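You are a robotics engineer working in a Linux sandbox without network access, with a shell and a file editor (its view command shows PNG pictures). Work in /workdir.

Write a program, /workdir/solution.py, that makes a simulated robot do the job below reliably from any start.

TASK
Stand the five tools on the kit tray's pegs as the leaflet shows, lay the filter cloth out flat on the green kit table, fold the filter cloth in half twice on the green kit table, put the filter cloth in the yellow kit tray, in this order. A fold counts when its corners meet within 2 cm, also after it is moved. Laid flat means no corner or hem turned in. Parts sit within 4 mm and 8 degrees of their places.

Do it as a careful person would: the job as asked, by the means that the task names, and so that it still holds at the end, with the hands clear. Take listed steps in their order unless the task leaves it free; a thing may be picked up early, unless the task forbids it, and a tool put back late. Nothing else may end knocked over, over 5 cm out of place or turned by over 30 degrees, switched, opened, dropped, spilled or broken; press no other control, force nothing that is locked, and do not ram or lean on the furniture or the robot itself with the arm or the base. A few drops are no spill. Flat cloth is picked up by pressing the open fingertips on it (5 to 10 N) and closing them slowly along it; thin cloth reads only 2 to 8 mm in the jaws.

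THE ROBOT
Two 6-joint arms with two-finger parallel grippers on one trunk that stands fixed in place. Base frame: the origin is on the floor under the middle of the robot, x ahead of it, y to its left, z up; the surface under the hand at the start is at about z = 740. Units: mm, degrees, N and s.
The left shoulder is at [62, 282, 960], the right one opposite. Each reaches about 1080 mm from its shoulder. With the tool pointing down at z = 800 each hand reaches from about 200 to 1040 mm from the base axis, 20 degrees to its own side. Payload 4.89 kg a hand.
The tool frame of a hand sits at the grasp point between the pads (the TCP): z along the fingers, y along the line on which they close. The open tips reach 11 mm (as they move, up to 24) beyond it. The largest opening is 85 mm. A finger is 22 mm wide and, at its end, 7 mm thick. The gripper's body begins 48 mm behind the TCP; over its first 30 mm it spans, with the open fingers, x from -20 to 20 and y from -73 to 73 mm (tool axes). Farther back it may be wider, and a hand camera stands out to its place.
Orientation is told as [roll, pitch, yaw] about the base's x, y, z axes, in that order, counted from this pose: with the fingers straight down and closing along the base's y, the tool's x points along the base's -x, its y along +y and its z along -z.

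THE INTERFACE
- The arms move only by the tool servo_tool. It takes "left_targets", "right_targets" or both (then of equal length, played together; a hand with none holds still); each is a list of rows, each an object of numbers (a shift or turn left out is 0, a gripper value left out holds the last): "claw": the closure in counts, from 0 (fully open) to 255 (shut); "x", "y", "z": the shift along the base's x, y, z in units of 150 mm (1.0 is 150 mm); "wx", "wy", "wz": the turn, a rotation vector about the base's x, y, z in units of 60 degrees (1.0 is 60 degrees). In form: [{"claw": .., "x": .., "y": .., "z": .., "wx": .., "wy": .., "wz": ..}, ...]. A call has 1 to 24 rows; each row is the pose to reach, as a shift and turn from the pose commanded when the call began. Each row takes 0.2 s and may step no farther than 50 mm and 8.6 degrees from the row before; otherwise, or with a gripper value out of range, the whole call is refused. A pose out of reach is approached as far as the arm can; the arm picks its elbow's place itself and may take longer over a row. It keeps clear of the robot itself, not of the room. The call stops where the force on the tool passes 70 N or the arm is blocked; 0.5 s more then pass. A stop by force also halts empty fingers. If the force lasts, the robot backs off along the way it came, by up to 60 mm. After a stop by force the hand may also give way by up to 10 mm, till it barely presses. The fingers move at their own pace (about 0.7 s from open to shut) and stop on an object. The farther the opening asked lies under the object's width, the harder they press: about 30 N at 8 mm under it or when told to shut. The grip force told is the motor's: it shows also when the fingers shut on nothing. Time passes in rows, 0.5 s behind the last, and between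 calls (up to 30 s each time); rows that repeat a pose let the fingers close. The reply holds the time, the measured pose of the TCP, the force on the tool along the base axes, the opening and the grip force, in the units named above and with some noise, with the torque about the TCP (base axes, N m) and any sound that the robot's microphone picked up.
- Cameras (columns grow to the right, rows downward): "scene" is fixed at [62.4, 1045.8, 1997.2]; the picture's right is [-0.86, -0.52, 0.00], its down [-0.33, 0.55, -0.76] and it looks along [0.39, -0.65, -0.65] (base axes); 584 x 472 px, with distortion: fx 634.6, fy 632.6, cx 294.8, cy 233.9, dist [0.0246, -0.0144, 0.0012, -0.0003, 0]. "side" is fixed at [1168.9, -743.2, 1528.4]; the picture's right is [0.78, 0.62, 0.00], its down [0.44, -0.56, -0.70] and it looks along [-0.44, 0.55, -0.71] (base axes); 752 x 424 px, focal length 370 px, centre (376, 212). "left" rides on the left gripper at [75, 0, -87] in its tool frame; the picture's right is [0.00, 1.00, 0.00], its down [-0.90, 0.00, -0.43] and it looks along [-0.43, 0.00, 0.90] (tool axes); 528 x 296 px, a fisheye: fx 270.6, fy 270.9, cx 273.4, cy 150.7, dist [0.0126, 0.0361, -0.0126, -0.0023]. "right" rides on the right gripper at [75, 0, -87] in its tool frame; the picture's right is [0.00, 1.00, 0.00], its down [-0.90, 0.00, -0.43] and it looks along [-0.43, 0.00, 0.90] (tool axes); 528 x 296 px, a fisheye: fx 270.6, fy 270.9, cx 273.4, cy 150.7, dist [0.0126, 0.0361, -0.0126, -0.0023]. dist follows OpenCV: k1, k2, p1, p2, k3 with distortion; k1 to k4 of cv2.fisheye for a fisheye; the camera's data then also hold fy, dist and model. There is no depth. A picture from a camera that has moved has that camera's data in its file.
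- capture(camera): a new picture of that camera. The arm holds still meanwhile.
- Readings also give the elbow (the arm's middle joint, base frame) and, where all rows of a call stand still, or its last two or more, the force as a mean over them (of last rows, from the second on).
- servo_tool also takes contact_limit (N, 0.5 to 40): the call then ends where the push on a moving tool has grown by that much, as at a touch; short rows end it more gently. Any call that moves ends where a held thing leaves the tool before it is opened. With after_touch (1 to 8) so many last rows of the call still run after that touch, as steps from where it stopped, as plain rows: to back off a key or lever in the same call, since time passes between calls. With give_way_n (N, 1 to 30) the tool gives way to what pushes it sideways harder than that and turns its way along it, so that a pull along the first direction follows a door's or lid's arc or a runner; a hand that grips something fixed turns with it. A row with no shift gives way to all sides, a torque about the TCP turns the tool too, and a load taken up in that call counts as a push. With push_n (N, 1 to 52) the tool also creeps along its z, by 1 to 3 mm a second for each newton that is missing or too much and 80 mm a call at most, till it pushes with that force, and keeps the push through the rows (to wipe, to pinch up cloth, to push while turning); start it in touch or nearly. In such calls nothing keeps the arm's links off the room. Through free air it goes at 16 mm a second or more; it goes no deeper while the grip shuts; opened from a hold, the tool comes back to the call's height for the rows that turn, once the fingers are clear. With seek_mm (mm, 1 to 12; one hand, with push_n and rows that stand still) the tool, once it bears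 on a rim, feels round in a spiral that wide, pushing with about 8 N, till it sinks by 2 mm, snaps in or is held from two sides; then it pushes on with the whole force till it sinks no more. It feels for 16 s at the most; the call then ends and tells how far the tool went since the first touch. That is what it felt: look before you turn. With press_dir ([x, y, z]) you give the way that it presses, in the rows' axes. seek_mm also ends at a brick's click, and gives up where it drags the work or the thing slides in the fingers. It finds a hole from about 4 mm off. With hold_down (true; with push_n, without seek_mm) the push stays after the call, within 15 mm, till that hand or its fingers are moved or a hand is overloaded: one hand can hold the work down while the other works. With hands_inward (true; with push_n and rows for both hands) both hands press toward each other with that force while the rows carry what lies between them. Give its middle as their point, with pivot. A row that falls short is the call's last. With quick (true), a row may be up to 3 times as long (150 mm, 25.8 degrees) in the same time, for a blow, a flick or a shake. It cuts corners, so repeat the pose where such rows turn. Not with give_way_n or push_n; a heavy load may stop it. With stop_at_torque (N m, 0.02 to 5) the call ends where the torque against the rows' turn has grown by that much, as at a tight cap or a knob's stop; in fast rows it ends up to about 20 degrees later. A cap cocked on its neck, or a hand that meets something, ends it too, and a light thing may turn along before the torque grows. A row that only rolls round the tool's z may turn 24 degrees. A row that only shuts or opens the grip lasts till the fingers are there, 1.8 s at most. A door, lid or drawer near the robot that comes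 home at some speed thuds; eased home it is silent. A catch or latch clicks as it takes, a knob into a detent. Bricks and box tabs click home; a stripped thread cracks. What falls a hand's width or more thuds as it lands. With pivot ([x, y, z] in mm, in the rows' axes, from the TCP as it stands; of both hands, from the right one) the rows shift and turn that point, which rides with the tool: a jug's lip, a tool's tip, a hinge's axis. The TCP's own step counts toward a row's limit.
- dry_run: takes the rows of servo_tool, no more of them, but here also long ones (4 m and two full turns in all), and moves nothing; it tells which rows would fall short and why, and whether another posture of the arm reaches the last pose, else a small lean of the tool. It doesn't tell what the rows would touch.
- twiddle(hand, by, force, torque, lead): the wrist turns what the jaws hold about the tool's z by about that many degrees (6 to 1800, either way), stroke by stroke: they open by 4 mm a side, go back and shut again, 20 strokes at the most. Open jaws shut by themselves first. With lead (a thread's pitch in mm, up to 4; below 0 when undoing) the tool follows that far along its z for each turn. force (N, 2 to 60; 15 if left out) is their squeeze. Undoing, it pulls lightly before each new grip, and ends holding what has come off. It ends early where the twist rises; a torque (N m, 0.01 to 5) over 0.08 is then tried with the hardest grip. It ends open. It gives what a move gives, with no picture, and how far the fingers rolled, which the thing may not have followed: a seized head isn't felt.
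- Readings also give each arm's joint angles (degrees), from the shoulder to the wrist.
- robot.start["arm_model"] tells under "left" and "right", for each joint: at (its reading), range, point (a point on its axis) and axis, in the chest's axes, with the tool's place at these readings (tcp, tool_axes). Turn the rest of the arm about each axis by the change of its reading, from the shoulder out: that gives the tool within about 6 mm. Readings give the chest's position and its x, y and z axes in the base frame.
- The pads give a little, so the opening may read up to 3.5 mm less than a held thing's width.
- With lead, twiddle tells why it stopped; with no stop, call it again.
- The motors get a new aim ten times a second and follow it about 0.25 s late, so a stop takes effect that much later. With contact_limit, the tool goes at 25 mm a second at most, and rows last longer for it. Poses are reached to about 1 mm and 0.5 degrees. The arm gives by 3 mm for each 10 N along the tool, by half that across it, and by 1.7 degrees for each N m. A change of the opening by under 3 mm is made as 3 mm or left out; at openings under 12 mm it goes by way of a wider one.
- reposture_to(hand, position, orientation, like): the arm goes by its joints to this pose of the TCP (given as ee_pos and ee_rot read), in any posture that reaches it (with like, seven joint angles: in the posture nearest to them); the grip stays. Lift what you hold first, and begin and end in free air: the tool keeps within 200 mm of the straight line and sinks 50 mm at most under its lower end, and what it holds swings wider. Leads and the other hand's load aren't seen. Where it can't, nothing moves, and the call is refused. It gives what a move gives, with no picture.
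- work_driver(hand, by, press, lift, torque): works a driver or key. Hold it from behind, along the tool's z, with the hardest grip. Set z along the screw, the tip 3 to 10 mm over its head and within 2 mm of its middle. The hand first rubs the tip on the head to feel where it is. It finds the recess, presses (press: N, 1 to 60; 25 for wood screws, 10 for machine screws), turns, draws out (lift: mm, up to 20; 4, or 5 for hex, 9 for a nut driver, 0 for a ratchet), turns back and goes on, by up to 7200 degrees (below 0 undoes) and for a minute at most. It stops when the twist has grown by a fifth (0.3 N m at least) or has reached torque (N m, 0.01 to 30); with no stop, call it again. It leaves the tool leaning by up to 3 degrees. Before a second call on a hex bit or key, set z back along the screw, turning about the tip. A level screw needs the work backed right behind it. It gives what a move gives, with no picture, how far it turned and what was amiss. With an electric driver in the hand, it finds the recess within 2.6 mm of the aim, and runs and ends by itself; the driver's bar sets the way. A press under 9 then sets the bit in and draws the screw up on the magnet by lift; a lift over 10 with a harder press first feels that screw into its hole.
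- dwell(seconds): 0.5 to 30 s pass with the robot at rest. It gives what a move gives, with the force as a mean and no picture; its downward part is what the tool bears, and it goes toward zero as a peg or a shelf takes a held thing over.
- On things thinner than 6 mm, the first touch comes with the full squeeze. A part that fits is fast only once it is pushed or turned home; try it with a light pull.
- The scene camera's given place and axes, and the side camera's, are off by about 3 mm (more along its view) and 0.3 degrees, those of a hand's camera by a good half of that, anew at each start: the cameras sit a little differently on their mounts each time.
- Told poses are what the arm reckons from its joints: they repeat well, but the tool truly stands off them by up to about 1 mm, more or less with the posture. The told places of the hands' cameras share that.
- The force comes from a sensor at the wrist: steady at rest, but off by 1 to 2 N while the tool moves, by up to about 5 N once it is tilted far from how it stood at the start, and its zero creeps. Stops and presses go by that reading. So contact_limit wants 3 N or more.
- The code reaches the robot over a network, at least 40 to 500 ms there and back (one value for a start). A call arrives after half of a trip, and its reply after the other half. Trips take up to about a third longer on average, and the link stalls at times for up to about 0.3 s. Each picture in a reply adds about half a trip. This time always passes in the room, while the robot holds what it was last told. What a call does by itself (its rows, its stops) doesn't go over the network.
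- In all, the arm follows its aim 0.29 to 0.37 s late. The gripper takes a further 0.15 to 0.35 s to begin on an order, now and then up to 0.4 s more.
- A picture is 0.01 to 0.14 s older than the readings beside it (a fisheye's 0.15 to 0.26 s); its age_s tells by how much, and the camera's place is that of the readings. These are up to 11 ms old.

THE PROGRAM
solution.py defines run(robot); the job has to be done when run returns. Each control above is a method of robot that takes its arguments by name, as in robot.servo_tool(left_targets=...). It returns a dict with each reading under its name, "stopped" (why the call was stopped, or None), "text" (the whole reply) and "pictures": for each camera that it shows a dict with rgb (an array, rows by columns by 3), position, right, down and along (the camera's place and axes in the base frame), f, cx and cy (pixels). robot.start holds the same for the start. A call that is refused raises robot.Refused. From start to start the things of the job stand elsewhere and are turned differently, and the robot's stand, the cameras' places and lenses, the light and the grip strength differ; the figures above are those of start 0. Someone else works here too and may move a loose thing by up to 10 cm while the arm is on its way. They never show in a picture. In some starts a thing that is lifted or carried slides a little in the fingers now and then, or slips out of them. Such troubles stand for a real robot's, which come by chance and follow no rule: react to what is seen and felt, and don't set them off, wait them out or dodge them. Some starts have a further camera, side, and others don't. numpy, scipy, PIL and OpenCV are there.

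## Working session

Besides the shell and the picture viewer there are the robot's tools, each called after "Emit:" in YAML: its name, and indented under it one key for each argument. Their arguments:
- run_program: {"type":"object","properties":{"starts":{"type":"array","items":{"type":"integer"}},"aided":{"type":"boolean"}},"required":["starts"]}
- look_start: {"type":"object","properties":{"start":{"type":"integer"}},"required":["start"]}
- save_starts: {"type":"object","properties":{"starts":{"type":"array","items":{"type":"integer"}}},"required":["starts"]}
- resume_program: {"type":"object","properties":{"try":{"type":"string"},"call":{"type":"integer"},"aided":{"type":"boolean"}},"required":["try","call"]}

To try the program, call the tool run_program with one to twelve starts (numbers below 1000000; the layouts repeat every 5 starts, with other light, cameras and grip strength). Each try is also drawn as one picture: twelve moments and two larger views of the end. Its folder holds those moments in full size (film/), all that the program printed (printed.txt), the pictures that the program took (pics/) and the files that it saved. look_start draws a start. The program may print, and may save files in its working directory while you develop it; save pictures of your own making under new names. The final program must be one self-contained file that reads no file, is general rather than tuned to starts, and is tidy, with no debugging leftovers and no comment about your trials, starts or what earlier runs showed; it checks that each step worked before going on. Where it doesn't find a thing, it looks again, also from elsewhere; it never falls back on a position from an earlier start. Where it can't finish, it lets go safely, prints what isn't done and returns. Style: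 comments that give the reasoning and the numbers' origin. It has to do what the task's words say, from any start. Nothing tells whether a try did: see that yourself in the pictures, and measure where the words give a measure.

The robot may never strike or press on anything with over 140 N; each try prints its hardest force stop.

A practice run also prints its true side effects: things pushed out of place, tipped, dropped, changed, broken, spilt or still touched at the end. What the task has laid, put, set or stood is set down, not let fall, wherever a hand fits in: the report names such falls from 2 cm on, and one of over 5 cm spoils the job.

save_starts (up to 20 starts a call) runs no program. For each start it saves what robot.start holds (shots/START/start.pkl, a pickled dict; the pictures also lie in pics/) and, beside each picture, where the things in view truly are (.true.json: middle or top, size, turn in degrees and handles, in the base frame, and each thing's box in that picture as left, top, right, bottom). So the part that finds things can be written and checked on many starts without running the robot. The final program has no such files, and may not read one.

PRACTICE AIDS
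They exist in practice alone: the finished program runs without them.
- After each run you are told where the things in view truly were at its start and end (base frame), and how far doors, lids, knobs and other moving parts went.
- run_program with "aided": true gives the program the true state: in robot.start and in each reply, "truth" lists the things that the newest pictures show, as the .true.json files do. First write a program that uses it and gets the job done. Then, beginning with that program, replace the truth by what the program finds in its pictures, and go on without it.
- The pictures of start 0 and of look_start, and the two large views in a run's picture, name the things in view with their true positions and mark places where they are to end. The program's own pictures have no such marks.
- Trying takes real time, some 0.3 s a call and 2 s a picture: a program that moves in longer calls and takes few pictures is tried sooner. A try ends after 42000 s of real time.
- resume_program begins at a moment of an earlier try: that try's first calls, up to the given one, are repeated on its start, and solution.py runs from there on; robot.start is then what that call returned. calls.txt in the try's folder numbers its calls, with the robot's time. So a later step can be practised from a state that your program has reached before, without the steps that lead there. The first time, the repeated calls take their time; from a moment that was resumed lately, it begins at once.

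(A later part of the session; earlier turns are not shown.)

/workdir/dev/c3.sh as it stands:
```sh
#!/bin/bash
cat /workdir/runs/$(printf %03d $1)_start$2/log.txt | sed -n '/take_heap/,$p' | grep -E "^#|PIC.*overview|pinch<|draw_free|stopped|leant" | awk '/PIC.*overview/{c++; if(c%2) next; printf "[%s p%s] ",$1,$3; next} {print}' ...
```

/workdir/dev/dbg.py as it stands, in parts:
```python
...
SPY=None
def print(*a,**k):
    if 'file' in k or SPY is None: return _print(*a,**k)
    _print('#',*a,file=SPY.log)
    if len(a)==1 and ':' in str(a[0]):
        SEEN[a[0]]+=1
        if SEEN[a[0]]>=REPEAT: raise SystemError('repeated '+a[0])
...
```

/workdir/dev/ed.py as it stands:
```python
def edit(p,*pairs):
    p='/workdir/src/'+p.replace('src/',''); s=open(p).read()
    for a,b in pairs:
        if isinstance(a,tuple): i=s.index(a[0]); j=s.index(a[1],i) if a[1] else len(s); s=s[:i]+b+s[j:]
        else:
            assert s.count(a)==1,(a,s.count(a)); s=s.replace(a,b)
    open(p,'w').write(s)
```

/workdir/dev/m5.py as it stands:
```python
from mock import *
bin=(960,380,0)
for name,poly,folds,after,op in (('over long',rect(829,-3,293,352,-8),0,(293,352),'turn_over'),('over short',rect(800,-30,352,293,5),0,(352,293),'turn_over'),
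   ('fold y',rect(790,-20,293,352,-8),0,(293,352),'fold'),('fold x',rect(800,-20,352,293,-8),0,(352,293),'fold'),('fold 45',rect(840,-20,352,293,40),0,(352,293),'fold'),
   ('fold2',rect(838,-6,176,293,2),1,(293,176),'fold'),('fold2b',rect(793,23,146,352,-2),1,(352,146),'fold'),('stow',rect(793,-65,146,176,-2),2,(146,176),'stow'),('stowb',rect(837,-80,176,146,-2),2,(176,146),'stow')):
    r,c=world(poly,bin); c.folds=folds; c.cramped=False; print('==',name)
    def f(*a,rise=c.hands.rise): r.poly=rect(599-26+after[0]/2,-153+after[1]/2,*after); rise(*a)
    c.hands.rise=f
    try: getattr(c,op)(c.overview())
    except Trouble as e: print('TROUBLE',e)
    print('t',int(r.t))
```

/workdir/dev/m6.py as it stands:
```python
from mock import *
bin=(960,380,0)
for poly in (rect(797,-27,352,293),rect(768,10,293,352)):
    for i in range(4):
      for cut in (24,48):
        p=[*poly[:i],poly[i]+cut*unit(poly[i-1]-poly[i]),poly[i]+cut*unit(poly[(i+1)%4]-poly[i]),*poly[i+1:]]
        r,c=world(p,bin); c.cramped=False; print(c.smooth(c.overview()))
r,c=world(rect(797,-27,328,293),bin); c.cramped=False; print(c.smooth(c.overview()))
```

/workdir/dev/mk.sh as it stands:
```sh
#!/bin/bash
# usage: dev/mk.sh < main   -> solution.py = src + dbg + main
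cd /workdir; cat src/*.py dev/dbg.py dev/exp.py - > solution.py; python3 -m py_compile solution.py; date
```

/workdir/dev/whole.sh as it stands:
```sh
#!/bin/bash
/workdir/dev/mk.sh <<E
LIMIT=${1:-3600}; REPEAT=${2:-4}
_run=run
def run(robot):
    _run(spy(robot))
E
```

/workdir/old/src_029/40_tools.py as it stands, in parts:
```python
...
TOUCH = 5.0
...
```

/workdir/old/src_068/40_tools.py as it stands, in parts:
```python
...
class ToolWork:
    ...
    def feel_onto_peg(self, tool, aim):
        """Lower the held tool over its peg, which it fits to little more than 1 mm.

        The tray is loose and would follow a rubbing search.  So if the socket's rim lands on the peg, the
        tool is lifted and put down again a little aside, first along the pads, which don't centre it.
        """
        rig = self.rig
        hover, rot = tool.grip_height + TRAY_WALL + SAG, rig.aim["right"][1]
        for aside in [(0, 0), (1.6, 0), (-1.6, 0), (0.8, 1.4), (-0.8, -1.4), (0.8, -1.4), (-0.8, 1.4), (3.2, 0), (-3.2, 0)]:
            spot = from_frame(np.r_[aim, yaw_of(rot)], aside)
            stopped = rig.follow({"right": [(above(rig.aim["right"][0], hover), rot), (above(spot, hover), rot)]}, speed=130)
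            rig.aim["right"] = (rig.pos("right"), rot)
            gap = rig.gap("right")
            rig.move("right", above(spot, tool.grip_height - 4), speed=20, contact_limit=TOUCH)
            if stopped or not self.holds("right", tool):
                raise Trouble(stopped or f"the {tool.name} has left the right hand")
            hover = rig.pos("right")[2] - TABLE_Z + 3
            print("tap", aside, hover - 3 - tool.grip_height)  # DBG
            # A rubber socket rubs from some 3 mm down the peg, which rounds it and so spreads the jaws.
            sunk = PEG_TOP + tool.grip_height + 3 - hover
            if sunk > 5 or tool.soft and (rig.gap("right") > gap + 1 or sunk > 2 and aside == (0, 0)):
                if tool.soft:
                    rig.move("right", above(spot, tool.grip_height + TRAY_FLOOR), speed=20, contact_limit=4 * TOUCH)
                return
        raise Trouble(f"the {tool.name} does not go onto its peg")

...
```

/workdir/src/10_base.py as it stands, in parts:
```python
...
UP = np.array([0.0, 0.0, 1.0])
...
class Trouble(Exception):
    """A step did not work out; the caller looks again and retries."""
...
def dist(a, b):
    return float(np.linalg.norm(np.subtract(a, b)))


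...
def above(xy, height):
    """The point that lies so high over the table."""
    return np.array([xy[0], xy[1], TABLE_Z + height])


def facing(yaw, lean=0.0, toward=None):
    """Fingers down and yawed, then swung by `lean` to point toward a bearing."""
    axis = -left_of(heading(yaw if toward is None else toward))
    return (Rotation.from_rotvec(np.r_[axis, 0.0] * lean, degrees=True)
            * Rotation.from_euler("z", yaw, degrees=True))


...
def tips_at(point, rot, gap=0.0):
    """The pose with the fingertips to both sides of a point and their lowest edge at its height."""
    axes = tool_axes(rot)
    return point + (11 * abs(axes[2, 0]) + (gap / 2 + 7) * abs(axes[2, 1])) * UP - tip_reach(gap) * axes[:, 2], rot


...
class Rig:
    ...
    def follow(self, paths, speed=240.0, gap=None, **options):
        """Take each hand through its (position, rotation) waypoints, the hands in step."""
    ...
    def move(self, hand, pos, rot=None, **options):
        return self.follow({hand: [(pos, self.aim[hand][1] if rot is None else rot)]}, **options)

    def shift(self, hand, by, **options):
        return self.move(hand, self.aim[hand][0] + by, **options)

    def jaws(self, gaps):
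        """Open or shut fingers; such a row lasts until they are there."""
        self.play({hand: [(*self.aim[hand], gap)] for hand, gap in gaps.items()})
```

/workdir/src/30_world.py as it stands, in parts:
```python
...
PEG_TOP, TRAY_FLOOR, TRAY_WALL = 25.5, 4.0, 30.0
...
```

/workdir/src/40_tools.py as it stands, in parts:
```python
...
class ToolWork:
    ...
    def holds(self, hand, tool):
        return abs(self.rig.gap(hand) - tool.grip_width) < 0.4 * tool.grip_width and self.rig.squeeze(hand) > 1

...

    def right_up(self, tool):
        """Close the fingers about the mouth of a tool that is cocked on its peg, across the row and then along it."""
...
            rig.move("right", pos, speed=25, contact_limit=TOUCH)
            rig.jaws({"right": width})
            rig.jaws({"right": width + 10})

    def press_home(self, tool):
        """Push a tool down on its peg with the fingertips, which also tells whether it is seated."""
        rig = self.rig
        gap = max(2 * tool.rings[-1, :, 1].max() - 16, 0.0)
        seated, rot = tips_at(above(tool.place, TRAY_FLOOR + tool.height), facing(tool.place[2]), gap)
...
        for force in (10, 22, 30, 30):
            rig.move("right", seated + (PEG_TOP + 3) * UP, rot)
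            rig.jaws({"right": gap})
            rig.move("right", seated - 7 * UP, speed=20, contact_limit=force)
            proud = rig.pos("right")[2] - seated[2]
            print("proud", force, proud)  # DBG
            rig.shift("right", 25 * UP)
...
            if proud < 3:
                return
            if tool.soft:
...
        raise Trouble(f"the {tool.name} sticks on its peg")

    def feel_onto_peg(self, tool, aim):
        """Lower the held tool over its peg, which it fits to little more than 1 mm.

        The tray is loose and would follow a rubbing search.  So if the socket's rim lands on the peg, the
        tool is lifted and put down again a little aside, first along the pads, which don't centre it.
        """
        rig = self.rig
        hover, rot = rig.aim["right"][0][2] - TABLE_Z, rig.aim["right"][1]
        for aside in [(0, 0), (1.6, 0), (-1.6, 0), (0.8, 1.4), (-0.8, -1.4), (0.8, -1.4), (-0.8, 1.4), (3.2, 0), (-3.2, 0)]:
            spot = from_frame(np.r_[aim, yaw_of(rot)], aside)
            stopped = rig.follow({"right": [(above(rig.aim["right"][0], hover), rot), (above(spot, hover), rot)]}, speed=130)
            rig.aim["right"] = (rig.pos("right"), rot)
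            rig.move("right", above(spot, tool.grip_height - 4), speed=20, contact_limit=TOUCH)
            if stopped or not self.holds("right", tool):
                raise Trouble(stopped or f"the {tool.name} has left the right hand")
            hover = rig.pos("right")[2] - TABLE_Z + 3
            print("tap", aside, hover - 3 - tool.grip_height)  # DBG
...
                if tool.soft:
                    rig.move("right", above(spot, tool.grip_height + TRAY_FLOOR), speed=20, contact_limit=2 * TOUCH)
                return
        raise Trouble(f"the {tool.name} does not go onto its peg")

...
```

```bash
cd /workdir; cat runs/083_start24/log.txt | grep -v PIC | grep -E "^#|ease|feel|right_up" | grep -v -E "carry|let_go" | sed -E "s/stopped in row//; s/\(right hand\)//; s/<put_on_peg//; s/\('yellow kit tray', None, None\), //" | cut -c1-130
```

```text
# ===== (0, 0)
6 t163/39 ease_grip R [842.8,-451.4,64.7] [0,-10,90] F[-1,0,1] g24.4/32  11 : TOUCH
7 t164/42 jaws<ease_grip R [842.7,-451.4,64.6] [0,-10,90] F[-2,0,0] g32.4/4
8 t166/44 ease_grip R [842.6,-451.7,95.9] [0,-10,90] F[-2,0,-1] g32.4/3
# stepped adaptor seat [ 0.5 -0.5] 0.9451421462022136
# stepped adaptor peg [-0.4 -1.4]
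10 t167/49 feel_onto_peg R [917.2,-475.7,96.1] [0,-10,90] F[-2,0,-1] g32.4/3
11 t169/52 feel_onto_peg R [918.2,-476.4,83.2] [0,-10,90] F[-2,0,0] g32.4/7  6 : TOUCH
# tap (0, 0) 23.200000000000045
12 t170/54 feel_onto_peg R [917.8,-475.0,85.6] [0,-10,89] F[-2,0,-1] g40.8/0  2 : the held thing left the tool
13 t171/57 feel_onto_peg R [918.1,-474.7,85.6] [0,-10,89] F[-2,0,-1] g34.0/10  2 : TOUCH
# trouble  2 : the held thing left the tool; the commanded pose is now the measured one
# [('stepped adaptor', [918.0, -468.0, 803.0], 10), ('kit tray', [805.0, -425.0, 755.0], 0)]
# [('stepped adaptor', [823.0, -485.0, 785.0], 1), ('kit tray', [805.0, -425.0, 755.0], 0)]
# ===== (0, 0)
28 t192/92 ease_grip R [842.8,-451.5,63.7] [0,-10,90] F[-1,0,0] g24.0/31  11 : TOUCH
29 t194/94 jaws<ease_grip R [842.8,-451.5,63.6] [0,-10,90] F[-1,0,-1] g32.4/4
30 t195/96 ease_grip R [842.5,-451.5,95.8] [0,-10,90] F[-2,1,-1] g32.4/4
# stepped adaptor seat [1.2 0.5] 0.9507718823638494
# stepped adaptor peg [-0.6 -1.4]
32 t196/99 feel_onto_peg R [917.4,-476.0,96.2] [0,-10,90] F[-2,1,0] g32.4/3
33 t198/103 feel_onto_peg R [918.4,-476.7,81.6] [0,-10,90] F[-1,0,-1] g32.9/8  7 : TOUCH
# tap (0, 0) 21.600000000000023
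34 t200/106 feel_onto_peg R [918.5,-475.9,80.5] [0,-10,90] F[-1,0,-1] g33.1/8  4 : TOUCH
# [('stepped adaptor', [922.0, -475.0, 797.0], 8), ('kit tray', [804.0, -425.0, 755.0], 0)]
38 t206/115 right_up<press R [917.8,-476.2,141.3] [0,0,0] F[0,0,0] g61.6/0
39 t208/116 right_up<press R [917.9,-476.5,111.0] [0,0,0] F[0,0,0] g61.6/0
40 t209/119 jaws<right_up R [917.9,-476.5,111.1] [0,0,0] F[-1,0,0] g24.4/12
41 t211/122 jaws<right_up R [917.9,-476.5,111.1] [0,0,0] F[0,0,0] g31.9/0
42 t214/125 right_up<press R [918.1,-476.6,141.5] [0,0,90] F[0,0,0] g61.9/0
43 t216/127 right_up<press R [917.9,-476.6,111.3] [0,0,90] F[0,0,1] g61.9/0
44 t217/129 jaws<right_up R [917.9,-476.6,111.3] [0,0,90] F[0,0,0] g22.1/0
45 t218/130 jaws<right_up R [917.9,-476.6,111.3] [0,0,90] F[0,0,1] g31.9/0
# [('stepped adaptor', [916.0, -477.0, 785.0], 0), ('kit tray', [804.0, -425.0, 755.0], 0)]
# proud 10 0.30755762978230905
# [('stepped adaptor', [916.0, -477.0, 785.0], 0), ('kit tray', [804.0, -425.0, 755.0], 0)]
# [('stepped adaptor', [823.0, -476.0, 785.0], 0), ('kit tray', [803.0, -425.0, 755.0], 0)]
# ===== (0, 2.5)
65 t247/170 ease_grip R [842.6,-451.9,64.7] [0,-10,90] F[-1,0,1] g24.0/32  11 : TOUCH
66 t249/173 jaws<ease_grip R [842.6,-451.9,64.6] [0,-10,90] F[-1,0,-1] g32.4/3
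67 t250/175 ease_grip R [842.6,-451.4,95.7] [0,-10,90] F[-2,0,-1] g32.4/4
# stepped adaptor seat [ 0.5 -1. ] 0.9586713182177243
# stepped adaptor peg [-1.9 -1.5]
69 t252/179 feel_onto_peg R [917.5,-473.5,95.9] [0,-10,90] F[-2,0,-1] g32.4/3
70 t253/181 feel_onto_peg R [918.7,-473.5,85.5] [0,-10,90] F[-2,0,-1] g32.4/4  5 : TOUCH
# tap (0, 0) 25.5
71 t254/183 feel_onto_peg R [917.2,-472.9,89.0] [0,-10,90] F[-2,0,-1] g32.4/4
72 t256/186 feel_onto_peg R [917.1,-472.6,81.0] [0,-10,90] F[-2,0,0] g32.4/4  4 : TOUCH
# tap (1.6, 0) 21.0
73 t257/188 feel_onto_peg R [918.6,-475.6,83.9] [0,-10,90] F[-2,1,-1] g32.4/3
74 t258/190 feel_onto_peg R [918.0,-475.6,81.6] [0,-10,90] F[-2,1,-1] g32.4/4  3 : TOUCH
# tap (-1.6, 0) 21.600000000000023
75 t259/192 feel_onto_peg R [917.5,-473.0,84.3] [0,-10,90] F[-1,0,-1] g31.6/5
76 t260/195 feel_onto_peg R [917.1,-472.7,81.3] [0,-10,90] F[-2,0,0] g31.9/5  3 : TOUCH
# tap (0.8, 1.4) 21.299999999999955
77 t261/197 feel_onto_peg R [919.2,-475.3,84.2] [0,-10,90] F[-1,0,-1] g41.2/0  2 : the held thing left the tool
78 t263/200 feel_onto_peg R [919.6,-475.7,83.8] [0,-10,90] F[-1,0,0] g33.1/10  3 : TOUCH
# trouble  2 : the held thing left the tool; the commanded pose is now the measured one
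# [('stepped adaptor', [919.0, -468.0, 802.0], 10), ('kit tray', [803.0, -425.0, 755.0], 0)]
# [('stepped adaptor', [818.0, -485.0, 785.0], 0), ('kit tray', [802.0, -424.0, 755.0], 0)]
# ===== (0, -1.2)
93 t284/235 ease_grip R [843.5,-451.3,63.9] [0,-10,90] F[-1,0,1] g24.0/32  11 : TOUCH
94 t285/238 jaws<ease_grip R [843.4,-451.3,63.8] [0,-10,90] F[-1,0,0] g32.4/3
95 t286/240 ease_grip R [843.0,-451.2,95.8] [0,-10,90] F[-2,0,-1] g32.4/3
# stepped adaptor seat [0.  0.2] 0.9552795123627269
# stepped adaptor peg [-3.3 -1. ]
# trouble the peg is no longer where it was
# [('stepped adaptor', [843.0, -452.0, 817.0], 0), ('kit tray', [802.0, -424.0, 755.0], 0)]
# [('stepped adaptor', [823.0, -476.0, 785.0], 0), ('kit tray', [802.0, -424.0, 755.0], 0)]
# ===== (0, 1.2)
111 t306/267 ease_grip R [842.9,-451.3,64.3] [0,-10,90] F[-2,0,0] g24.0/32  11 : TOUCH
112 t308/269 jaws<ease_grip R [842.9,-451.4,64.1] [0,-10,90] F[-2,0,-1] g32.4/4
113 t309/271 ease_grip R [842.7,-451.3,95.5] [0,-10,90] F[-1,0,-2] g32.4/3
# stepped adaptor seat [0. 0.] 0.9530694922108426
# stepped adaptor peg [-3.4 -1. ]
# trouble the peg is no longer where it was
# [('stepped adaptor', [843.0, -451.0, 816.0], 0), ('kit tray', [802.0, -424.0, 755.0], 0)]
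# [('stepped adaptor', [824.0, -477.0, 785.0], 0), ('kit tray', [802.0, -424.0, 755.0], 0)]
# ===== (2, 0)
129 t329/302 ease_grip R [843.4,-451.6,63.9] [0,-10,90] F[-1,0,0] g24.4/29  11 : TOUCH
130 t330/304 jaws<ease_grip R [843.4,-451.6,63.7] [0,-10,90] F[-2,0,0] g32.4/3
131 t332/306 ease_grip R [842.5,-451.7,95.8] [0,-10,90] F[-1,0,-1] g31.6/0  3 : the held thing left the tool
# trouble the stepped adaptor has left the right hand
# [('stepped adaptor', [843.0, -451.0, 785.0], 0), ('kit tray', [802.0, -424.0, 755.0], 0)]
# [('stepped adaptor', [823.0, -476.0, 785.0], 0), ('kit tray', [802.0, -424.0, 755.0], 0)]
# ===== (0, -2.5)
146 t355/343 ease_grip R [843.9,-451.8,63.8] [0,-10,90] F[-2,0,0] g24.0/32  11 : TOUCH
147 t356/345 jaws<ease_grip R [843.8,-451.8,63.7] [0,-10,90] F[-2,0,0] g32.4/3
148 t358/348 ease_grip R [842.4,-451.7,95.7] [0,-10,90] F[-1,0,-2] g32.4/3
# stepped adaptor seat [0.5 0.5] 0.9354862430010182
# stepped adaptor peg [-3.2 -0.7]
# trouble the peg is no longer where it was
# [('stepped adaptor', [842.0, -451.0, 817.0], 0), ('kit tray', [802.0, -424.0, 755.0], 0)]
# [('stepped adaptor', [823.0, -477.0, 785.0], 0), ('kit tray', [802.0, -424.0, 755.0], 0)]
```

```bash
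cd /workdir/dev; python3 - <<'E'
from ed import edit
edit('40_tools.py',
(('    def right_up(self, tool):','    def feel_onto_peg'),'''    def right_up(self, tool):
        """Close the fingers about the mouth of a tool that is cocked on its peg, across the row and then along it."""
        rig, width = self.rig, 2 * tool.rings[-1, :, 1].max()
        for turn in (-90, 0):
            pos, rot = tips_at(above(tool.place, TRAY_FLOOR + tool.height + 1), facing(tool.place[2] + turn), width)
            rig.follow({"right": [(pos + 30 * UP, rig.aim["right"][1]), (pos + 30 * UP, rot)]}, gap=width + 40)
            rig.move("right", pos, speed=25, contact_limit=TOUCH)
            rig.jaws({"right": width})
            rig.jaws({"right": width + 10})

    def press_home(self, tool):
        """Push a tool down on its peg with the fingertips, which also tells whether it is seated."""
        rig = self.rig
        gap = max(2 * tool.rings[-1, :, 1].max() - 16, 0.0)
        seated, rot = tips_at(above(tool.place, TRAY_FLOOR + tool.height), facing(tool.place[2]), gap)
        # A tight socket takes about 20 N, and snaps down only after the press has stopped.
        for force in (10, 22, 30, 30):
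            rig.move("right", seated + (PEG_TOP + 3) * UP, rot)
            rig.jaws({"right": gap})
            rig.move("right", seated - 7 * UP, speed=20, contact_limit=force)
            proud = rig.pos("right")[2] - seated[2]
            print("proud", force, proud)  # DBG
            rig.shift("right", 25 * UP)
            if proud < -5:
                raise Trouble(f"the {tool.name} has fallen off its peg")
            if proud < 3:
                return
            if tool.soft:
                self.right_up(tool)
        raise Trouble(f"the {tool.name} sticks on its peg")

'''),
('''            gap = rig.gap("right")
            rig.move("right", above(spot, tool.grip_height - 4)''','''            rig.move("right", above(spot, tool.grip_height - 4)'''),
(('            # A rubber socket rubs from','        raise Trouble(f"the {tool.name} does not go onto'),'''            # A rubber socket that has begun to go on rubs or wedges, and would not come up again.
            if PEG_TOP + tool.grip_height + 3 - hover > (1.5 if tool.soft else 5):
                if tool.soft:
                    rig.move("right", above(spot, tool.grip_height + TRAY_FLOOR), speed=20, contact_limit=2 * TOUCH)
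                return
'''))
E
cd ..; sed -i 's/^    w.press_home=press$//; s/((0,0),(0,0),(0,2.5),(0,-1.2),(0,1.2),(2,0),(0,-2.5))/((0,0),(0,-1.2),(0,2),(0,-3),(2,-1),(0,-4.5))/; s/^        print(.=====.,off)$/        print("=====",off); b.tray.place[:2]=[x for x in (tr() or SPY.truth) if x["name"]=="kit tray"][0]["centre"][:2]/' tmp/main.txt; dev/mk.sh < tmp/main.txt
```

```text
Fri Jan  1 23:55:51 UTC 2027
```

Emit:
resume_program:
  try: "071_start24"
  call: 80
  aided: true

```text
start 24: the program crashed; ended at 142 s after 2 calls; force stops 0; side effects: wk adaptor is still touched; picture: runs/084_start24/film.png
truly, at the start (base frame, mm): crevice tool middle [817.0, 353.0, 807.0], turned -112.0 degrees; blower cone middle [734.0, 161.0, 792.0], turned -83.0 degrees; dusting brush middle [802.0, 238.0, 778.0], turned -73.0 degrees; stepped adaptor middle [644.0, 212.0, 781.0], turned -99.0 degrees; upholstery tool middle [746.0, 78.0, 777.0], turned -112.0 degrees; filter cloth middle [935.0, 259.0, 762.0], its own corners [[880.0, 209.0, 741.0], [946.0, 144.0, 741.0], [991.0, 259.0, 791.0], [870.0, 377.0, 748.0]], 20% lying open; green kit table top [965.0, -100.0, 740.0], turned -90.0 degrees; yellow kit tray top [762.0, -425.0, 744.0], turned -90.0 degrees; kit tray middle [805.0, -425.0, 755.0], turned -90.0 degrees
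truly, at the end (base frame, mm): crevice tool middle [917.0, -325.0, 811.0], turned -90.0 degrees; blower cone middle [918.0, -369.0, 796.0], turned -48.0 degrees; dusting brush middle [918.0, -423.0, 782.0], turned -49.0 degrees; stepped adaptor middle [644.0, 212.0, 781.0], turned -99.0 degrees; upholstery tool middle [746.0, 78.0, 777.0], turned -112.0 degrees; filter cloth middle [935.0, 259.0, 762.0], its own corners [[880.0, 209.0, 741.0], [946.0, 144.0, 741.0], [991.0, 259.0, 791.0], [870.0, 377.0, 748.0]], 20% lying open; green kit table top [965.0, -100.0, 740.0], turned -90.0 degrees; yellow kit tray top [762.0, -425.0, 744.0], turned -90.0 degrees; cloth bin middle [1070.0, 120.0, 762.0], turned -104.0 degrees
Traceback (most recent call last):
  File "solution.py", line 2372, in run
    print("=====",off); b.tray.place[:2]=[x for x in (tr() or SPY.truth) if x["name"]=="kit tray"][0]["centre"][:2]
                                         ~~~~~~~~~~~~~~~~~~~~~~~~~~~~~~~~~~~~~~~~~~~~~~~~~~~~~~~~~^^^
IndexError: list index out of range
```

```bash
cd /workdir; cat runs/084_start24/log.txt | grep -v PIC | grep -E "^#" | sed -E "s/stopped in row//; s/\(right hand\)//; s/<put_on_peg//; s/\('yellow kit tray', None, None\), //" | cut -c1-130
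```

```text
# ===== (0, 0)
# []
```

```bash
cd /workdir; python3 - <<'E'
s=open('tmp/main.txt').read()
i=s.index('        print("=====",off);'); j=s.index('\n',i)
s=s[:i]+'''        print("=====",off)
        for x in getattr(SPY,'truth',[]) if i else []:
            if x["name"]=="kit tray": b.tray.place[:2]=x["centre"][:2]'''+s[j:]
open('tmp/main.txt','w').write(s)
E
dev/mk.sh < tmp/main.txt
```

```text
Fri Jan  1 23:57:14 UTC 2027
```

Emit:
resume_program:
  try: "071_start24"
  call: 80
  aided: true

```text
start 24: the program ran to its end; ended at 410 s after 173 calls; force stops 0; side effects: none; picture: runs/085_start24/film.png
truly, at the start (base frame, mm): crevice tool middle [817.0, 353.0, 807.0], turned -112.0 degrees; blower cone middle [734.0, 161.0, 792.0], turned -83.0 degrees; dusting brush middle [802.0, 238.0, 778.0], turned -73.0 degrees; stepped adaptor middle [644.0, 212.0, 781.0], turned -99.0 degrees; upholstery tool middle [746.0, 78.0, 777.0], turned -112.0 degrees; filter cloth middle [935.0, 259.0, 762.0], its own corners [[880.0, 209.0, 741.0], [946.0, 144.0, 741.0], [991.0, 259.0, 791.0], [870.0, 377.0, 748.0]], 20% lying open; green kit table top [965.0, -100.0, 740.0], turned -90.0 degrees; yellow kit tray top [762.0, -425.0, 744.0], turned -90.0 degrees; kit tray middle [805.0, -425.0, 755.0], turned -90.0 degrees
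truly, at the end (base frame, mm): crevice tool middle [954.0, -316.0, 811.0], turned -86.0 degrees; blower cone middle [957.0, -360.0, 796.0], turned -44.0 degrees; dusting brush middle [962.0, -414.0, 782.0], turned -48.0 degrees; stepped adaptor middle [935.0, -445.0, 783.0], turned -93.0 degrees; upholstery tool middle [746.0, 78.0, 777.0], turned -112.0 degrees; filter cloth middle [935.0, 259.0, 762.0], its own corners [[880.0, 209.0, 741.0], [946.0, 144.0, 741.0], [991.0, 259.0, 791.0], [870.0, 377.0, 748.0]], 20% lying open; green kit table top [965.0, -100.0, 740.0], turned -90.0 degrees; yellow kit tray top [807.0, -429.0, 744.0], turned -85.0 degrees; kit tray middle [850.0, -425.0, 755.0], turned -85.0 degrees; tool kit leaflet middle [1173.0, -359.0, 873.0], turned -108.0 degrees
```

```bash
cd /workdir; cat runs/085_start24/log.txt | grep -v PIC | grep -E "^#" | sed -E "s/stopped in row//; s/\(right hand\)//; s/<put_on_peg//; s/\('yellow kit tray', None, None\), //" | cut -c1-130
```

```text
# ===== (0, 0)
# stepped adaptor seat [ 0.2 -0.8] 0.9683273677339541
# stepped adaptor peg [-0.5 -1.3]
# tap (0, 0) 23.700000000000045
# proud 10 0.5075576297822408
# [('stepped adaptor', [918.0, -477.0, 785.0], 0), ('kit tray', [805.0, -425.0, 755.0], 0)]
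# [('stepped adaptor', [823.0, -476.0, 785.0], 0), ('kit tray', [805.0, -425.0, 755.0], 0)]
# ===== (0, -1.2)
# stepped adaptor seat [-0.2 -0.5] 0.9664713251394123
# stepped adaptor peg [-0.3 -1.4]
# tap (0, 0) 22.5
# proud 10 0.5075576297822408
# [('stepped adaptor', [918.0, -477.0, 785.0], 0), ('kit tray', [805.0, -425.0, 755.0], 0)]
# [('stepped adaptor', [823.0, -476.0, 785.0], 0), ('kit tray', [805.0, -425.0, 755.0], 0)]
# ===== (0, 2)
# stepped adaptor seat [ 0.8 -1. ] 0.9604532096062237
# stepped adaptor peg [-0.1 -1.8]
# tap (0, 0) 23.0
# proud 10 14.50755762978224
# proud 22 0.10755762978226358
# [('stepped adaptor', [918.0, -477.0, 785.0], 0), ('kit tray', [805.0, -425.0, 755.0], 0)]
# [('stepped adaptor', [822.0, -477.0, 785.0], 0), ('kit tray', [805.0, -425.0, 755.0], 0)]
# ===== (0, -3)
# stepped adaptor seat [ 1.  -0.5] 0.9470142681576277
# stepped adaptor peg [-0.  -1.6]
# tap (0, 0) 22.5
# proud 10 7.907557629782218
# proud 22 0.30755762978230905
# [('stepped adaptor', [918.0, -477.0, 785.0], 0), ('kit tray', [805.0, -425.0, 755.0], 0)]
# [('stepped adaptor', [823.0, -476.0, 785.0], 0), ('kit tray', [805.0, -425.0, 755.0], 0)]
# ===== (2, -1)
# trouble the stepped adaptor has left the right hand
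# [('stepped adaptor', [843.0, -452.0, 785.0], 0), ('kit tray', [805.0, -425.0, 755.0], 0)]
# [('stepped adaptor', [823.0, -476.0, 785.0], 0), ('kit tray', [805.0, -425.0, 755.0], 0)]
# ===== (0, -4.5)
# stepped adaptor seat [ 0.2 -2. ] 0.9750925538926125
# stepped adaptor peg [-0.5 -1.4]
# trouble  4 : the held thing left the tool; the commanded pose is now the measured one
# [('stepped adaptor', [917.0, -477.0, 810.0], 9), ('kit tray', [805.0, -425.0, 755.0], 0)]
# [('stepped adaptor', [887.0, -464.0, 786.0], 48), ('kit tray', [806.0, -425.0, 755.0], 0)]
```

```bash
cd /workdir/dev; python3 - <<'E'
from ed import edit
edit('40_tools.py',
('''            rig.aim["right"] = (rig.pos("right"), rot)
''','''            if stopped and dist(rig.pos("right")[:2], spot) > 5:
                raise Trouble(stopped)
            rig.aim["right"] = (rig.pos("right"), rot)
'''),
('''            if stopped or not self.holds("right", tool):
                raise Trouble(stopped or f"the {tool.name} has left the right hand")
''','''            if not (tool.soft or self.holds("right", tool)):
                raise Trouble(f"the {tool.name} has left the right hand")
'''))
E
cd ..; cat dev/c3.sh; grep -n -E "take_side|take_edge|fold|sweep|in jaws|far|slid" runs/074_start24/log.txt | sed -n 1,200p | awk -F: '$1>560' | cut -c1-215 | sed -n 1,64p
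```

```text
#!/bin/bash
cat /workdir/runs/$(printf %03d $1)_start$2/log.txt | sed -n '/take_heap/,$p' | grep -E "^#|PIC.*overview|pinch<|draw_free|stopped|leant" | awk '/PIC.*overview/{c++; if(c%2) next; printf "[%s p%s] ",$1,$3; next} {print}' | grep -v -E "pinch<.* g(39|40)\.|corner \[|^[0-9]+ t[0-9/]+ unpinch" | sed 's/array//g; s/ F\[[^]]*\]//g; s/np.float64//g; s/^# plans \(([^)]*)\).*/  plan \1/; s/stopped in row.*: //; s/pinch<take_corners/pinch/' | cut -c1-${W:-140}
561:497 t1158/2339 overview<take_side R [740.8,-152.4,215.3] [0,14,-30] F[-1,0,0] g0.0/25
562:498 PIC 148 right overview<take_side
563:499 t1161/2343 overview<take_side R [740.8,-12.2,215.2] [0,14,30] F[0,-1,1] g0.0/26
564:500 PIC 149 right overview<take_side
565:# slid [ 1.  -0.9 -0.6] 325.75 144.5
566:501 t1166/2349 take_edge<take_side L [521.0,-24.8,129.9] [0,-8,-90] F[0,-1,-1] g65.5/0 R [521.4,-134.5,129.9] [0,-8,90] F[-1,0,-1] g66.5/0
567:502 t1169/2352 take_edge<take_side L [547.9,-23.5,11.5] [60,-4,-97] F[1,-2,1] g65.5/0 R [547.4,-137.0,11.3] [-60,-4,97] F[-1,2,-4] g66.5/0
568:503 t1170/2355 take_edge<take_side L [597.2,-23.7,11.6] [60,-4,-97] F[0,-1,0] g65.5/0 R [597.9,-137.0,11.8] [-60,-4,97] F[-2,2,-5] g66.5/0
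569:504 t1175/2383 take_edge<take_side L [571.2,-22.1,14.8] [60,-4,-97] F[1,-2,1] g3.6/32 R [571.4,-137.8,15.0] [-60,-4,97] F[-1,2,-5] g2.4/32
570:505 t1178/2416 lead<fold L [751.7,-24.8,185.5] [0,-8,-90] F[0,-1,-1] g3.6/32 R [752.1,-140.3,185.6] [0,-8,90] F[-2,0,-1] g2.4/32
571:506 PIC 150 left far_corner<fold
572:# left far [924.7 -11.4] [905.2   0.6] 44 104
573:# in jaws 39.60402134861047 [857.  -17.9]
574:507 PIC 151 right far_corner<fold
575:# right far [ 924.3 -157.8] [ 913.5 -144. ] -41 78
576:# in jaws 30.87363108997394 [ 870.9 -124.6]
577:508 t1181/2445 lead<fold L [855.9,-14.3,36.7] [0,-8,-90] F[1,-1,-1] g3.6/32 R [870.5,-128.7,38.7] [0,-8,90] F[-2,0,2] g2.4/32
578:509 t1182/2456 jaws<sweep_off L [855.8,-14.2,36.6] [0,-8,-90] F[0,0,-1] g21.6/0 R [870.7,-128.8,37.2] [0,-8,90] F[-1,0,-1] g21.6/0
579:510 t1184/2465 sweep_off<fold L [896.5,-14.0,85.4] [4,-10,-90] F[0,-1,-1] g21.6/0 R [912.6,-129.2,85.4] [0,-8,90] F[-2,0,-1] g21.6/0
585:# folds 2 excess [4.5 0.8] fill 0.999 flaws [216, 30, 64, 64] [825.3 -78.3   3.5] 29
586:516 t1196/2481 slide<stow R [825.0,-78.7,20.8] [0,0,4] F[0,0,0] g70.0/0
587:517 t1201/2517 press<slide R [661.0,0.2,19.7] [0,0,0] F[1,-1,5] g70.8/2
588:518 t1202/2522 rise<slide R [660.3,-0.0,71.2] [0,0,0] F[0,0,-1] g70.0/0
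589:519 t1205/2525 take_edge<stow R [522.7,0.7,130.7] [0,0,-90] F[0,0,0] g66.0/0
590:520 t1208/2527 take_edge<stow R [549.4,1.0,11.5] [60,0,-90] F[0,2,-4] g66.0/0
591:521 t1209/2529 take_edge<stow R [599.4,1.0,11.2] [60,0,-90] F[0,2,-4] g66.0/0
592:522 t1214/2562 take_edge<stow R [573.3,1.1,15.6] [60,0,-90] F[1,2,-2] g4.8/22
595:525 t1224/2673 jaws<sweep_off R [765.9,-478.3,43.9] [0,0,2] F[0,1,0] g22.1/0
596:526 t1226/2683 sweep_off<stow R [767.5,-520.1,91.6] [0,0,2] F[0,0,-1] g22.1/0
601:# folds 2 excess [4.2 4.6] fill 1.003 flaws [291, 27, 88, 87] [ 763.4 -428.9   92. ] 0
602:# filter cloth: the fold has come out askew
613:# folds 0 excess [-171.1 -138.9] fill 1.003 flaws [283, 56, 100, 62] [ 763.8 -429.6   91.5] 0
641:# folds 0 excess [ -41.8 -126.7] fill 0.922 flaws [753, 725, 3244, 5226] [745.  -38.  113.3] 0
643:566 t1295/2903 slide<draw_in R [834.9,-46.4,27.3] [0,0,-90] F[0,0,0] g0.0/22
644:567 t1297/2920 press<slide R [867.4,-46.2,26.9] [0,0,-90] F[-2,0,7] g0.0/22
645:568 t1298/2925 rise<slide R [867.3,-46.6,77.9] [0,0,-90] F[0,0,-1] g0.0/22
650:# folds 0 excess [ -40.7 -123.6] fill 0.910 flaws [706, 786, 3566, 5555] [777.  -37.3 113.3] 0
659:578 t1323/3000 lead<lay_open L [672.8,51.7,59.9] [0,36,-88] F[2,0,0] g3.1/32 R [864.6,-53.9,31.9] [0,4,-62] F[-1,0,-1] g1.9/32 right hand out of reach, approached as far as the arm can: row 1 (row 1: the arm wou
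```

```bash
cd /workdir/dev; python3 m5.py 2>&1 | tail -3; python3 m6.py 2>&1 | tail -3; cd ..; cp -r src old/src_086; dev/whole.sh 3300 5
```

```text
t 39
== stowb
t 39
wipe [972.   89.2] -1 12 24.031812244546863
wipe [620.   89.2] -179 12 3.573836502189714
True
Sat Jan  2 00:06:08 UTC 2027
```

Emit:
run_program:
  starts: [27,18]

```text
start 27: the program ran to its end; ended at 893 s after 384 calls; force stops 0; side effects: none; picture: runs/086_start27/film.png
truly, at the start (base frame, mm): crevice tool middle [762.0, 348.0, 807.0], turned -93.0 degrees; blower cone middle [653.0, 300.0, 792.0], turned -72.0 degrees; dusting brush middle [761.0, 243.0, 778.0], turned -100.0 degrees; stepped adaptor middle [681.0, 186.0, 781.0], turned -104.0 degrees; upholstery tool middle [722.0, 104.0, 777.0], turned -66.0 degrees; filter cloth middle [941.0, 236.0, 777.0], its own corners [[895.0, 232.0, 764.0], [898.0, 140.0, 768.0], [1014.0, 299.0, 787.0], [921.0, 351.0, 744.0]], 18% lying open; green kit table top [965.0, -100.0, 740.0], turned -90.0 degrees; yellow kit tray top [762.0, -425.0, 744.0], turned -90.0 degrees
truly, at the end (base frame, mm): crevice tool middle [917.0, -324.0, 811.0], turned -90.0 degrees; blower cone middle [917.0, -368.0, 796.0], turned -48.0 degrees; dusting brush middle [917.0, -421.0, 782.0], turned -68.0 degrees; stepped adaptor middle [917.0, -476.0, 785.0], turned -71.0 degrees; upholstery tool middle [917.0, -521.0, 781.0], turned -89.0 degrees; filter cloth middle [761.0, -421.0, 749.0], its own corners [[676.0, -346.0, 750.0], [679.0, -357.0, 747.0], [677.0, -355.0, 748.0], [676.0, -342.0, 748.0]], 25% lying open; green kit table top [965.0, -100.0, 740.0], turned -90.0 degrees; yellow kit tray top [762.0, -423.0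, 744.0], turned -90.0 degrees; kit tray middle [804.0, -423.0, 755.0], turned -90.0 degrees

start 18: the program crashed; ended at 1032 s after 435 calls; force stops 0; side effects: wk bin was pushed out of place; wk cloth is still touched; picture: runs/086_start18/film.png
truly, at the start (base frame, mm): crevice tool middle [823.0, 356.0, 807.0], turned -56.0 degrees; blower cone middle [661.0, 290.0, 792.0], turned -73.0 degrees; dusting brush middle [762.0, 231.0, 778.0], turned -73.0 degrees; stepped adaptor middle [751.0, 127.0, 781.0], turned -116.0 degrees; upholstery tool middle [701.0, 38.0, 777.0], turned -79.0 degrees; filter cloth middle [937.0, 258.0, 779.0], its own corners [[881.0, 214.0, 749.0], [935.0, 151.0, 763.0], [999.0, 293.0, 800.0], [906.0, 338.0, 741.0]], 19% lying open; green kit table top [965.0, -100.0, 740.0], turned -90.0 degrees; yellow kit tray top [762.0, -425.0, 744.0], turned -90.0 degrees
truly, at the end (base frame, mm): crevice tool middle [921.0, -317.0, 812.0], turned -87.0 degrees; blower cone middle [921.0, -360.0, 796.0], turned -60.0 degrees; dusting brush middle [922.0, -415.0, 782.0], turned 20.0 degrees; stepped adaptor middle [922.0, -469.0, 785.0], turned -85.0 degrees; upholstery tool middle [923.0, -515.0, 781.0], turned -90.0 degrees; filter cloth middle [736.0, -34.0, 746.0], its own corners [[676.0, -197.0, 761.0], [819.0, -97.0, 743.0], [708.0, 156.0, 743.0], [838.0, 20.0, 741.0]], 42% lying open; green kit table top [965.0, -100.0, 740.0], turned -90.0 degrees; yellow kit tray top [767.0, -418.0, 744.0], turned -89.0 degrees; kit tray middle [809.0, -418.0, 755.0], turned -89.0 degrees; cloth bin middle [959.0, 394.0, 762.0], turned -90.0 degrees
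Traceback (most recent call last):
  File "solution.py", line 2363, in run
    _run(spy(robot))
    ~~~~^^^^^^^^^^^^
  File "solution.py", line 2244, in run
    stowed = cloth_work.finish()
  File "solution.py", line 2213, in finish
    if self.advance():
       ~~~~~~~~~~~~^^
  File "solution.py", line 2198, in advance
    self.open_further(outline)
    ~~~~~~~~~~~~~~~~~^^^^^^^^^
  File "solution.py", line 2055, in open_further
    if stuck or not self.relay(outline):
                    ~~~~~~~~~~^^^^^^^^^
  File "solution.py", line 1994, in relay
    self.lay_open(way, side)
    ~~~~~~~~~~~~~^^^^^^^^^^^
  File "solution.py", line 1960, in lay_open
    hands.settle(way)
    ~~~~~~~~~~~~^^^^^
  File "solution.py", line 1703, in settle
    self.unpinch(SPAN + SWEEP + 6)
    ~~~~~~~~~~~~^^^^^^^^^^^^^^^^^^
  File "solution.py", line 1694, in unpinch
    self.press(rows, 5.0)
    ~~~~~~~~~~^^^^^^^^^^^
  File "solution.py", line 1527, in press
    return self.rig.play({hand: poses[:1] * 4 + poses for hand, poses in rows.items()}, push_n=force, press_dir=[0, 0, -1])
           ~~~~~~~~~~~~~^^^^^^^^^^^^^^^^^^^^^^^^^^^^^^^^^^^^^^^^^^^^^^^^^^^^^^^^^^^^^^^^^^^^^^^^^^^^^^^^^^^^^^^^^^^^^^^^^^^
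  File "solution.py", line 233, in play
    self.state = self.robot.servo_tool(**targets, **options)
                 ~~~~~~~~~~~~~~~~~~~~~^^^^^^^^^^^^^^^^^^^^^^
  File "solution.py", line 2274, in servo_tool
    if time.time()-T0>LIMIT: raise SystemError('dev time limit')
                             ^^^^^^^^^^^^^^^^^^^^^^^^^^^^^^^^^^^
SystemError: dev time limit
```

```bash
cd /workdir; W=130 dev/c3.sh 86 27 | grep -E "#|plan" | cut -c1-150; echo; W=150 dev/c3.sh 86 18
```

```text
# heap bare 0.0
# filter cloth: the cloth has slipped from the fingers
# heap bare 0.0
# pull [ 0.1 -0.3 -4.4] [ 931.4  206.7 1087.9]
# snag [938.8 184.6] [ 846.   138.  1057.9]
# pull [ 0.   0.3 -0.4] [ 847.   137.5 1129.8]
# bin [989.7 162.   26.3] [-30.7 223.  -26.3]
# bin [959. 385.   0.] [0. 0. 0.]
[173 p43] # folds 0 excess [ -77.3 -102.4] fill 0.844 flaws [13019, 507, 127, 202] [698.3 -66.2 128.1] 1205
  plan (1058, [687, 100], [851, -108], 1, 0, None)
[189 p47] # folds 0 excess [-55.5 -45.7] fill 1.001 flaws [61, 70, 664, 822] [748.  -18.6  85.7] 0
  plan (391, [637, 139], [613, -156], -1, 180, 293.0)
[205 p51] # folds 0 excess [-56.9 -10.3] fill 0.996 flaws [102, 113, 111, 975] [780.2 -29.8  85.3] 0
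  plan (825, [912, -187], [630, -165], 1, 0, 293.0)
[222 p55] # folds 0 excess [-60.1 -47.8] fill 1.005 flaws [1005, 204, 967, 92] [796.4 -45.2  78.3] 0
  plan (1328, [946, 68], [885, -211], 1, 0, 293.0)
[238 p59] # folds 0 excess [-56.7 -15.2] fill 1.002 flaws [739, 40, 129, 120] [734.6 -34.1  95.1] 978
# draw in [65.  0.] {'left': ([830.,  86.]), 'right': ([ 846., -136.])}
[246 p61] # folds 0 excess [-52.6   1.6] fill 1.002 flaws [82, 63, 56, 147] [788.6 -34.9   5. ] 0
  plan (418, [627, 99], [654, -196], -1, 180, 293.0)
[262 p65] # folds 0 excess [-37.9   3.1] fill 0.998 flaws [76, 170, 73, 198] [824.1 -19.    0. ] 0
# wipe [667.2 125. ] 135 3 5.886083024732071
# wipe [ 981.2 -166.5] -44 6 15.131740500916488
[278 p67] # folds 0 excess [-5.9  3.9] fill 0.992 flaws [80, 560, 75, 104] [803.8  -7.3 178.9] 0
# wipe [ 974. -159.] 313 13 15.242332763153343
# wipe [630.  113.1] 175 14 3.904624316782662
[292 p69] # folds 0 excess [2.7 3.2] fill 1.000 flaws [64, 98, 48, 77] [802.6 -13.5 180.6] 2
[300 p71] # slid [ 3.5 -0.1  0. ] 324.0 296.0
# left far [929.  145.1] [931.  141.1] 45 86
# in jaws 15.495751114753489 [906.5 122.1]
# right far [ 929.  -151.1] [ 927.  -147.1] -45 104
# in jaws 19.49575111475349 [ 898.5 -128.1]
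[315 p75] # folds 1 excess [5.3 0.6] fill 1.005 flaws [58, 49, 61, 96] [842.5  -1.   88.9] 0
[323 p77] # slid [ 6.7  2.6 -0.7] 272.13232421875 175.8695526123047
[331 p79] # slid [-0.5 -0.3  0. ] 264.0 176.0
# left far [867.   25.1] [867.   18.9] 45 114
# in jaws 21.497528227945025 [833.5  -0.1]
# right far [ 867.  -151.1] [ 865.  -154.9] -45 66
# in jaws 23.497528227945025 [ 829.5 -135.9]
[346 p83] # folds 2 excess [1.7 3.5] fill 1.002 flaws [52, 68, 104, 55] [808.6 -65.9  93.5] 0
[361 p85] # folds 2 excess [0.1 3.6] fill 1.009 flaws [119, 24, 73, 96] [ 763. -418.   -0.] 0
# offs [[-0.4, 0.0, -3.0], [-0.5, 1.0, 0.0], [0.0, 0.6, 0.0], [0.0, -0.8, 0.0], [0.5, -2.4, 4.9]] [(0.83), (0.87), (0.95), (0.77),
# bin [959. 385.   0.] [  30.7 -223.    26.3]
# bin [989.7 162.   26.3] [0. 0. 0.]

# heap bare 0.0
119 t274/531 draw_free<lift_out L [927.5,238.2,435.8] [0,-22,-12] g3.5/36
# bin [928.8 171.9  -0.1] [ 30.2 225.1   0.1]
# bin [959. 397.   0.] [0. 0. 0.]
[143 p32] # folds 0 excess [ -97.2 -156.7] fill 1.027 flaws [923, 1065, 1400, 1875] [730.5 -79.6  96.9] 0
  plan (1633, [814, 8], [791, -209], 1, 0, None)
150 t338/761 stretch<lay_open L [694.5,103.0,349.2] [0,-24,-2] g2.3/31 R [709.8,-136.2,348.5] [0,16,8] g5.2/25 TOUCH
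[159 p36] # folds 0 excess [ -82.6 -135.3] fill 0.952 flaws [921, 4392, 849, 2752] [830.7 -46.8  62.4] 0
  plan (2360, [846, 130], [767, -194], 0, 180, None)
166 t378/944 stretch<lay_open L [703.0,114.0,345.9] [0,0,10] g2.3/32 R [702.9,-150.7,345.8] [0,0,-32] g3.2/36 TOUCH
[176 p40] # folds 0 excess [-68.5 -42.9] fill 0.948 flaws [6309, 1142, 72, 1146] [779.3 -54.4 146.4] 66
  plan (1202, [967, -28], [839, -221], 1, 0, None)
183 t419/1141 stretch<lay_open L [703.1,79.0,346.5] [0,0,-78] g3.5/12 R [702.5,-116.4,347.0] [0,8,-93] g3.5/31 TOUCH
[193 p44] # folds 0 excess [-60.6 -73.2] fill 1.001 flaws [4882, 1328, 86, 1005] [791.1 -14.5  77.7] 0
  plan (1505, [936, 139], [866, -183], 1, 0, None)
200 t458/1325 stretch<lay_open L [702.2,142.7,346.7] [0,-4,-90] g3.5/31 R [701.7,-185.8,348.0] [-1,28,-90] g2.3/25 TOUCH
[209 p48] # folds 0 excess [-52.5  -7.5] fill 1.016 flaws [181, 74, 152, 855] [770.1 -42.7  97.5] 24
  plan (639, [614, 74], [649, -208], -1, 180, 293.0)
216 t497/1473 stretch<lay_open L [703.0,108.8,345.7] [0,0,-90] g2.9/36 R [702.9,-144.5,346.0] [0,1,-90] g2.3/27 TOUCH
[226 p52] # folds 0 excess [-40.9 -83.4] fill 1.038 flaws [1376, 386, 154, 1558] [785.7 -14.   81.8] 0
  plan (1813, [867, -189], [655, -147], 1, 0, None)
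233 t542/1692 stretch<lay_open L [703.2,94.4,345.5] [0,0,-90] g2.9/36 R [702.5,-131.4,347.4] [0,9,-90] g4.1/35 TOUCH
[243 p56] # folds 0 excess [-19.4 -24. ] fill 0.990 flaws [118, 684, 89, 879] [824.6 -15.2 177.7] 0
  plan (1422, [999, 116], [977, -176], 1, 0, 293.0)
250 t582/1863 stretch<lay_open L [693.0,112.4,347.4] [0,-36,-41] g1.7/29 R [694.9,-146.1,347.6] [0,-32,37] g2.9/32 TOUCH
[259 p60] # folds 0 excess [-56. -15.] fill 0.992 flaws [10, 30, 3077, 790] [750. -25.  90.] 68
# draw in [65.  0.] {'left': ([862.,  86.]), 'right': ([ 846., -112.])}
[267 p62] # folds 0 excess [2.3 1.1] fill 0.989 flaws [64, 2692, 80, 82] [781.2 -15.2 176.5] 449
# draw in [20.  0.] {'left': ([930.,  88.]), 'right': ([ 910., -112.])}
[275 p64] # folds 0 excess [4.1 0.8] fill 0.990 flaws [68, 2608, 95, 70] [798.5 -14.7 176.1] 0
# wipe [ 966.  -173.5] 311 36 11.471648636304504
279 t656/2088 rise<smooth R [930.7,-134.8,61.7] [2,4,-139] g80.0/0 the held thing left the tool
[283 p66] # folds 0 excess [2.6 2.9] fill 0.995 flaws [73, 1376, 91, 67] [815.7 -32.6 176.3] 0
# wipe [ 982.9 -191.8] 311 25 15.274129711338276
[293 p68] # folds 0 excess [100.2 102.9] fill 0.693 flaws [12617, 1581, 10713, 83] [ 898.2 -123.4  176.1] 676
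# wipe [1110.5 -336.1] 311 0 inf
# wipe [1048.5   13.3] -16 13 inf
# wipe [1028.8 -279. ] -165 8 inf
# wipe [1073.8 -135.2] 105 21 51.669391232440425
# wipe [ 714.7 -228.5] -97 19 0.9277316048068116
[305 p70] # folds 0 excess [-7.  5.] fill 0.995 flaws [79, 2372, 104, 67] [845.9 -73.1 177. ] 2
# wipe [1010.4 -230.9] 312 34 15.207211487426045
310 t741/2328 overview<advance R [932.9,-187.8,106.9] [0,8,-118] g0.0/19 the held thing left the tool
# filter cloth: the held thing left the tool; the commanded pose is now the measured one
[320 p76] # folds 0 excess [-2.8  3.8] fill 0.997 flaws [72, 1671, 99, 81] [865.2 -95.  176.1] 92
# wipe [1029.3 -254.9] 311 28 23.061339833669486
[330 p78] # folds 0 excess [-5.7  4.7] fill 0.995 flaws [55, 1792, 116, 71] [ 896.2 -134.9  174.9] 348
# wipe [1055.5 -298.5] 309 29 57.50735087576851
335 t802/2503 overview<advance R [957.0,-255.7,116.8] [3,19,-114] g0.0/20 the held thing left the tool
# filter cloth: the held thing left the tool; the commanded pose is now the measured one
[345 p84] # folds 0 excess [-11.   -9.1] fill 1.001 flaws [87, 1464, 889, 99] [ 913.4 -152.9  172.9] 802
# wipe [1064.9 -315. ] 307 25 31.033987369833977
[355 p86] # folds 0 excess [ 24.9 -27.7] fill 0.965 flaws [106, 808, 3236, 80] [ 964.7 -180.2  169.9] 2881
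  plan (1257, [804, -18], [754, -287], -1, 180, None)
# filter cloth: the cloth is not in sight
[368 p94] # folds 0 excess [ 29.  -27.5] fill 0.955 flaws [100, 900, 3687, 94] [ 967.1 -180.4  169.9] 3093
# heap bare 0.0
[393 p101] # folds 0 excess [ -17.4 -168.5] fill 1.005 flaws [2181, 127, 3755, 1044] [742.3 -46.4  84.9] 0
  plan (1712, [673, 160], [652, -204], 0, 180, None)
[409 p105] # folds 0 excess [  -7.2 -156.7] fill 0.979 flaws [1092, 1206, 8314, 3109] [743.5 -17.2  92.2] 0
  plan (1980, [690, 181], [871, 58], 1, 0, None)
416 t982/3073 stretch<lay_open L [704.3,132.2,345.9] [0,4,-21] g2.3/35 R [697.1,-178.1,349.1] [0,-32,54] g1.7/36 TOUCH
[425 p109] # folds 0 excess [-23.2 -59.3] fill 0.992 flaws [177, 4190, 900, 640] [760.8  -3.   89.7] 0
  plan (1723, [634, 158], [874, -189], 0, 180, None)
```

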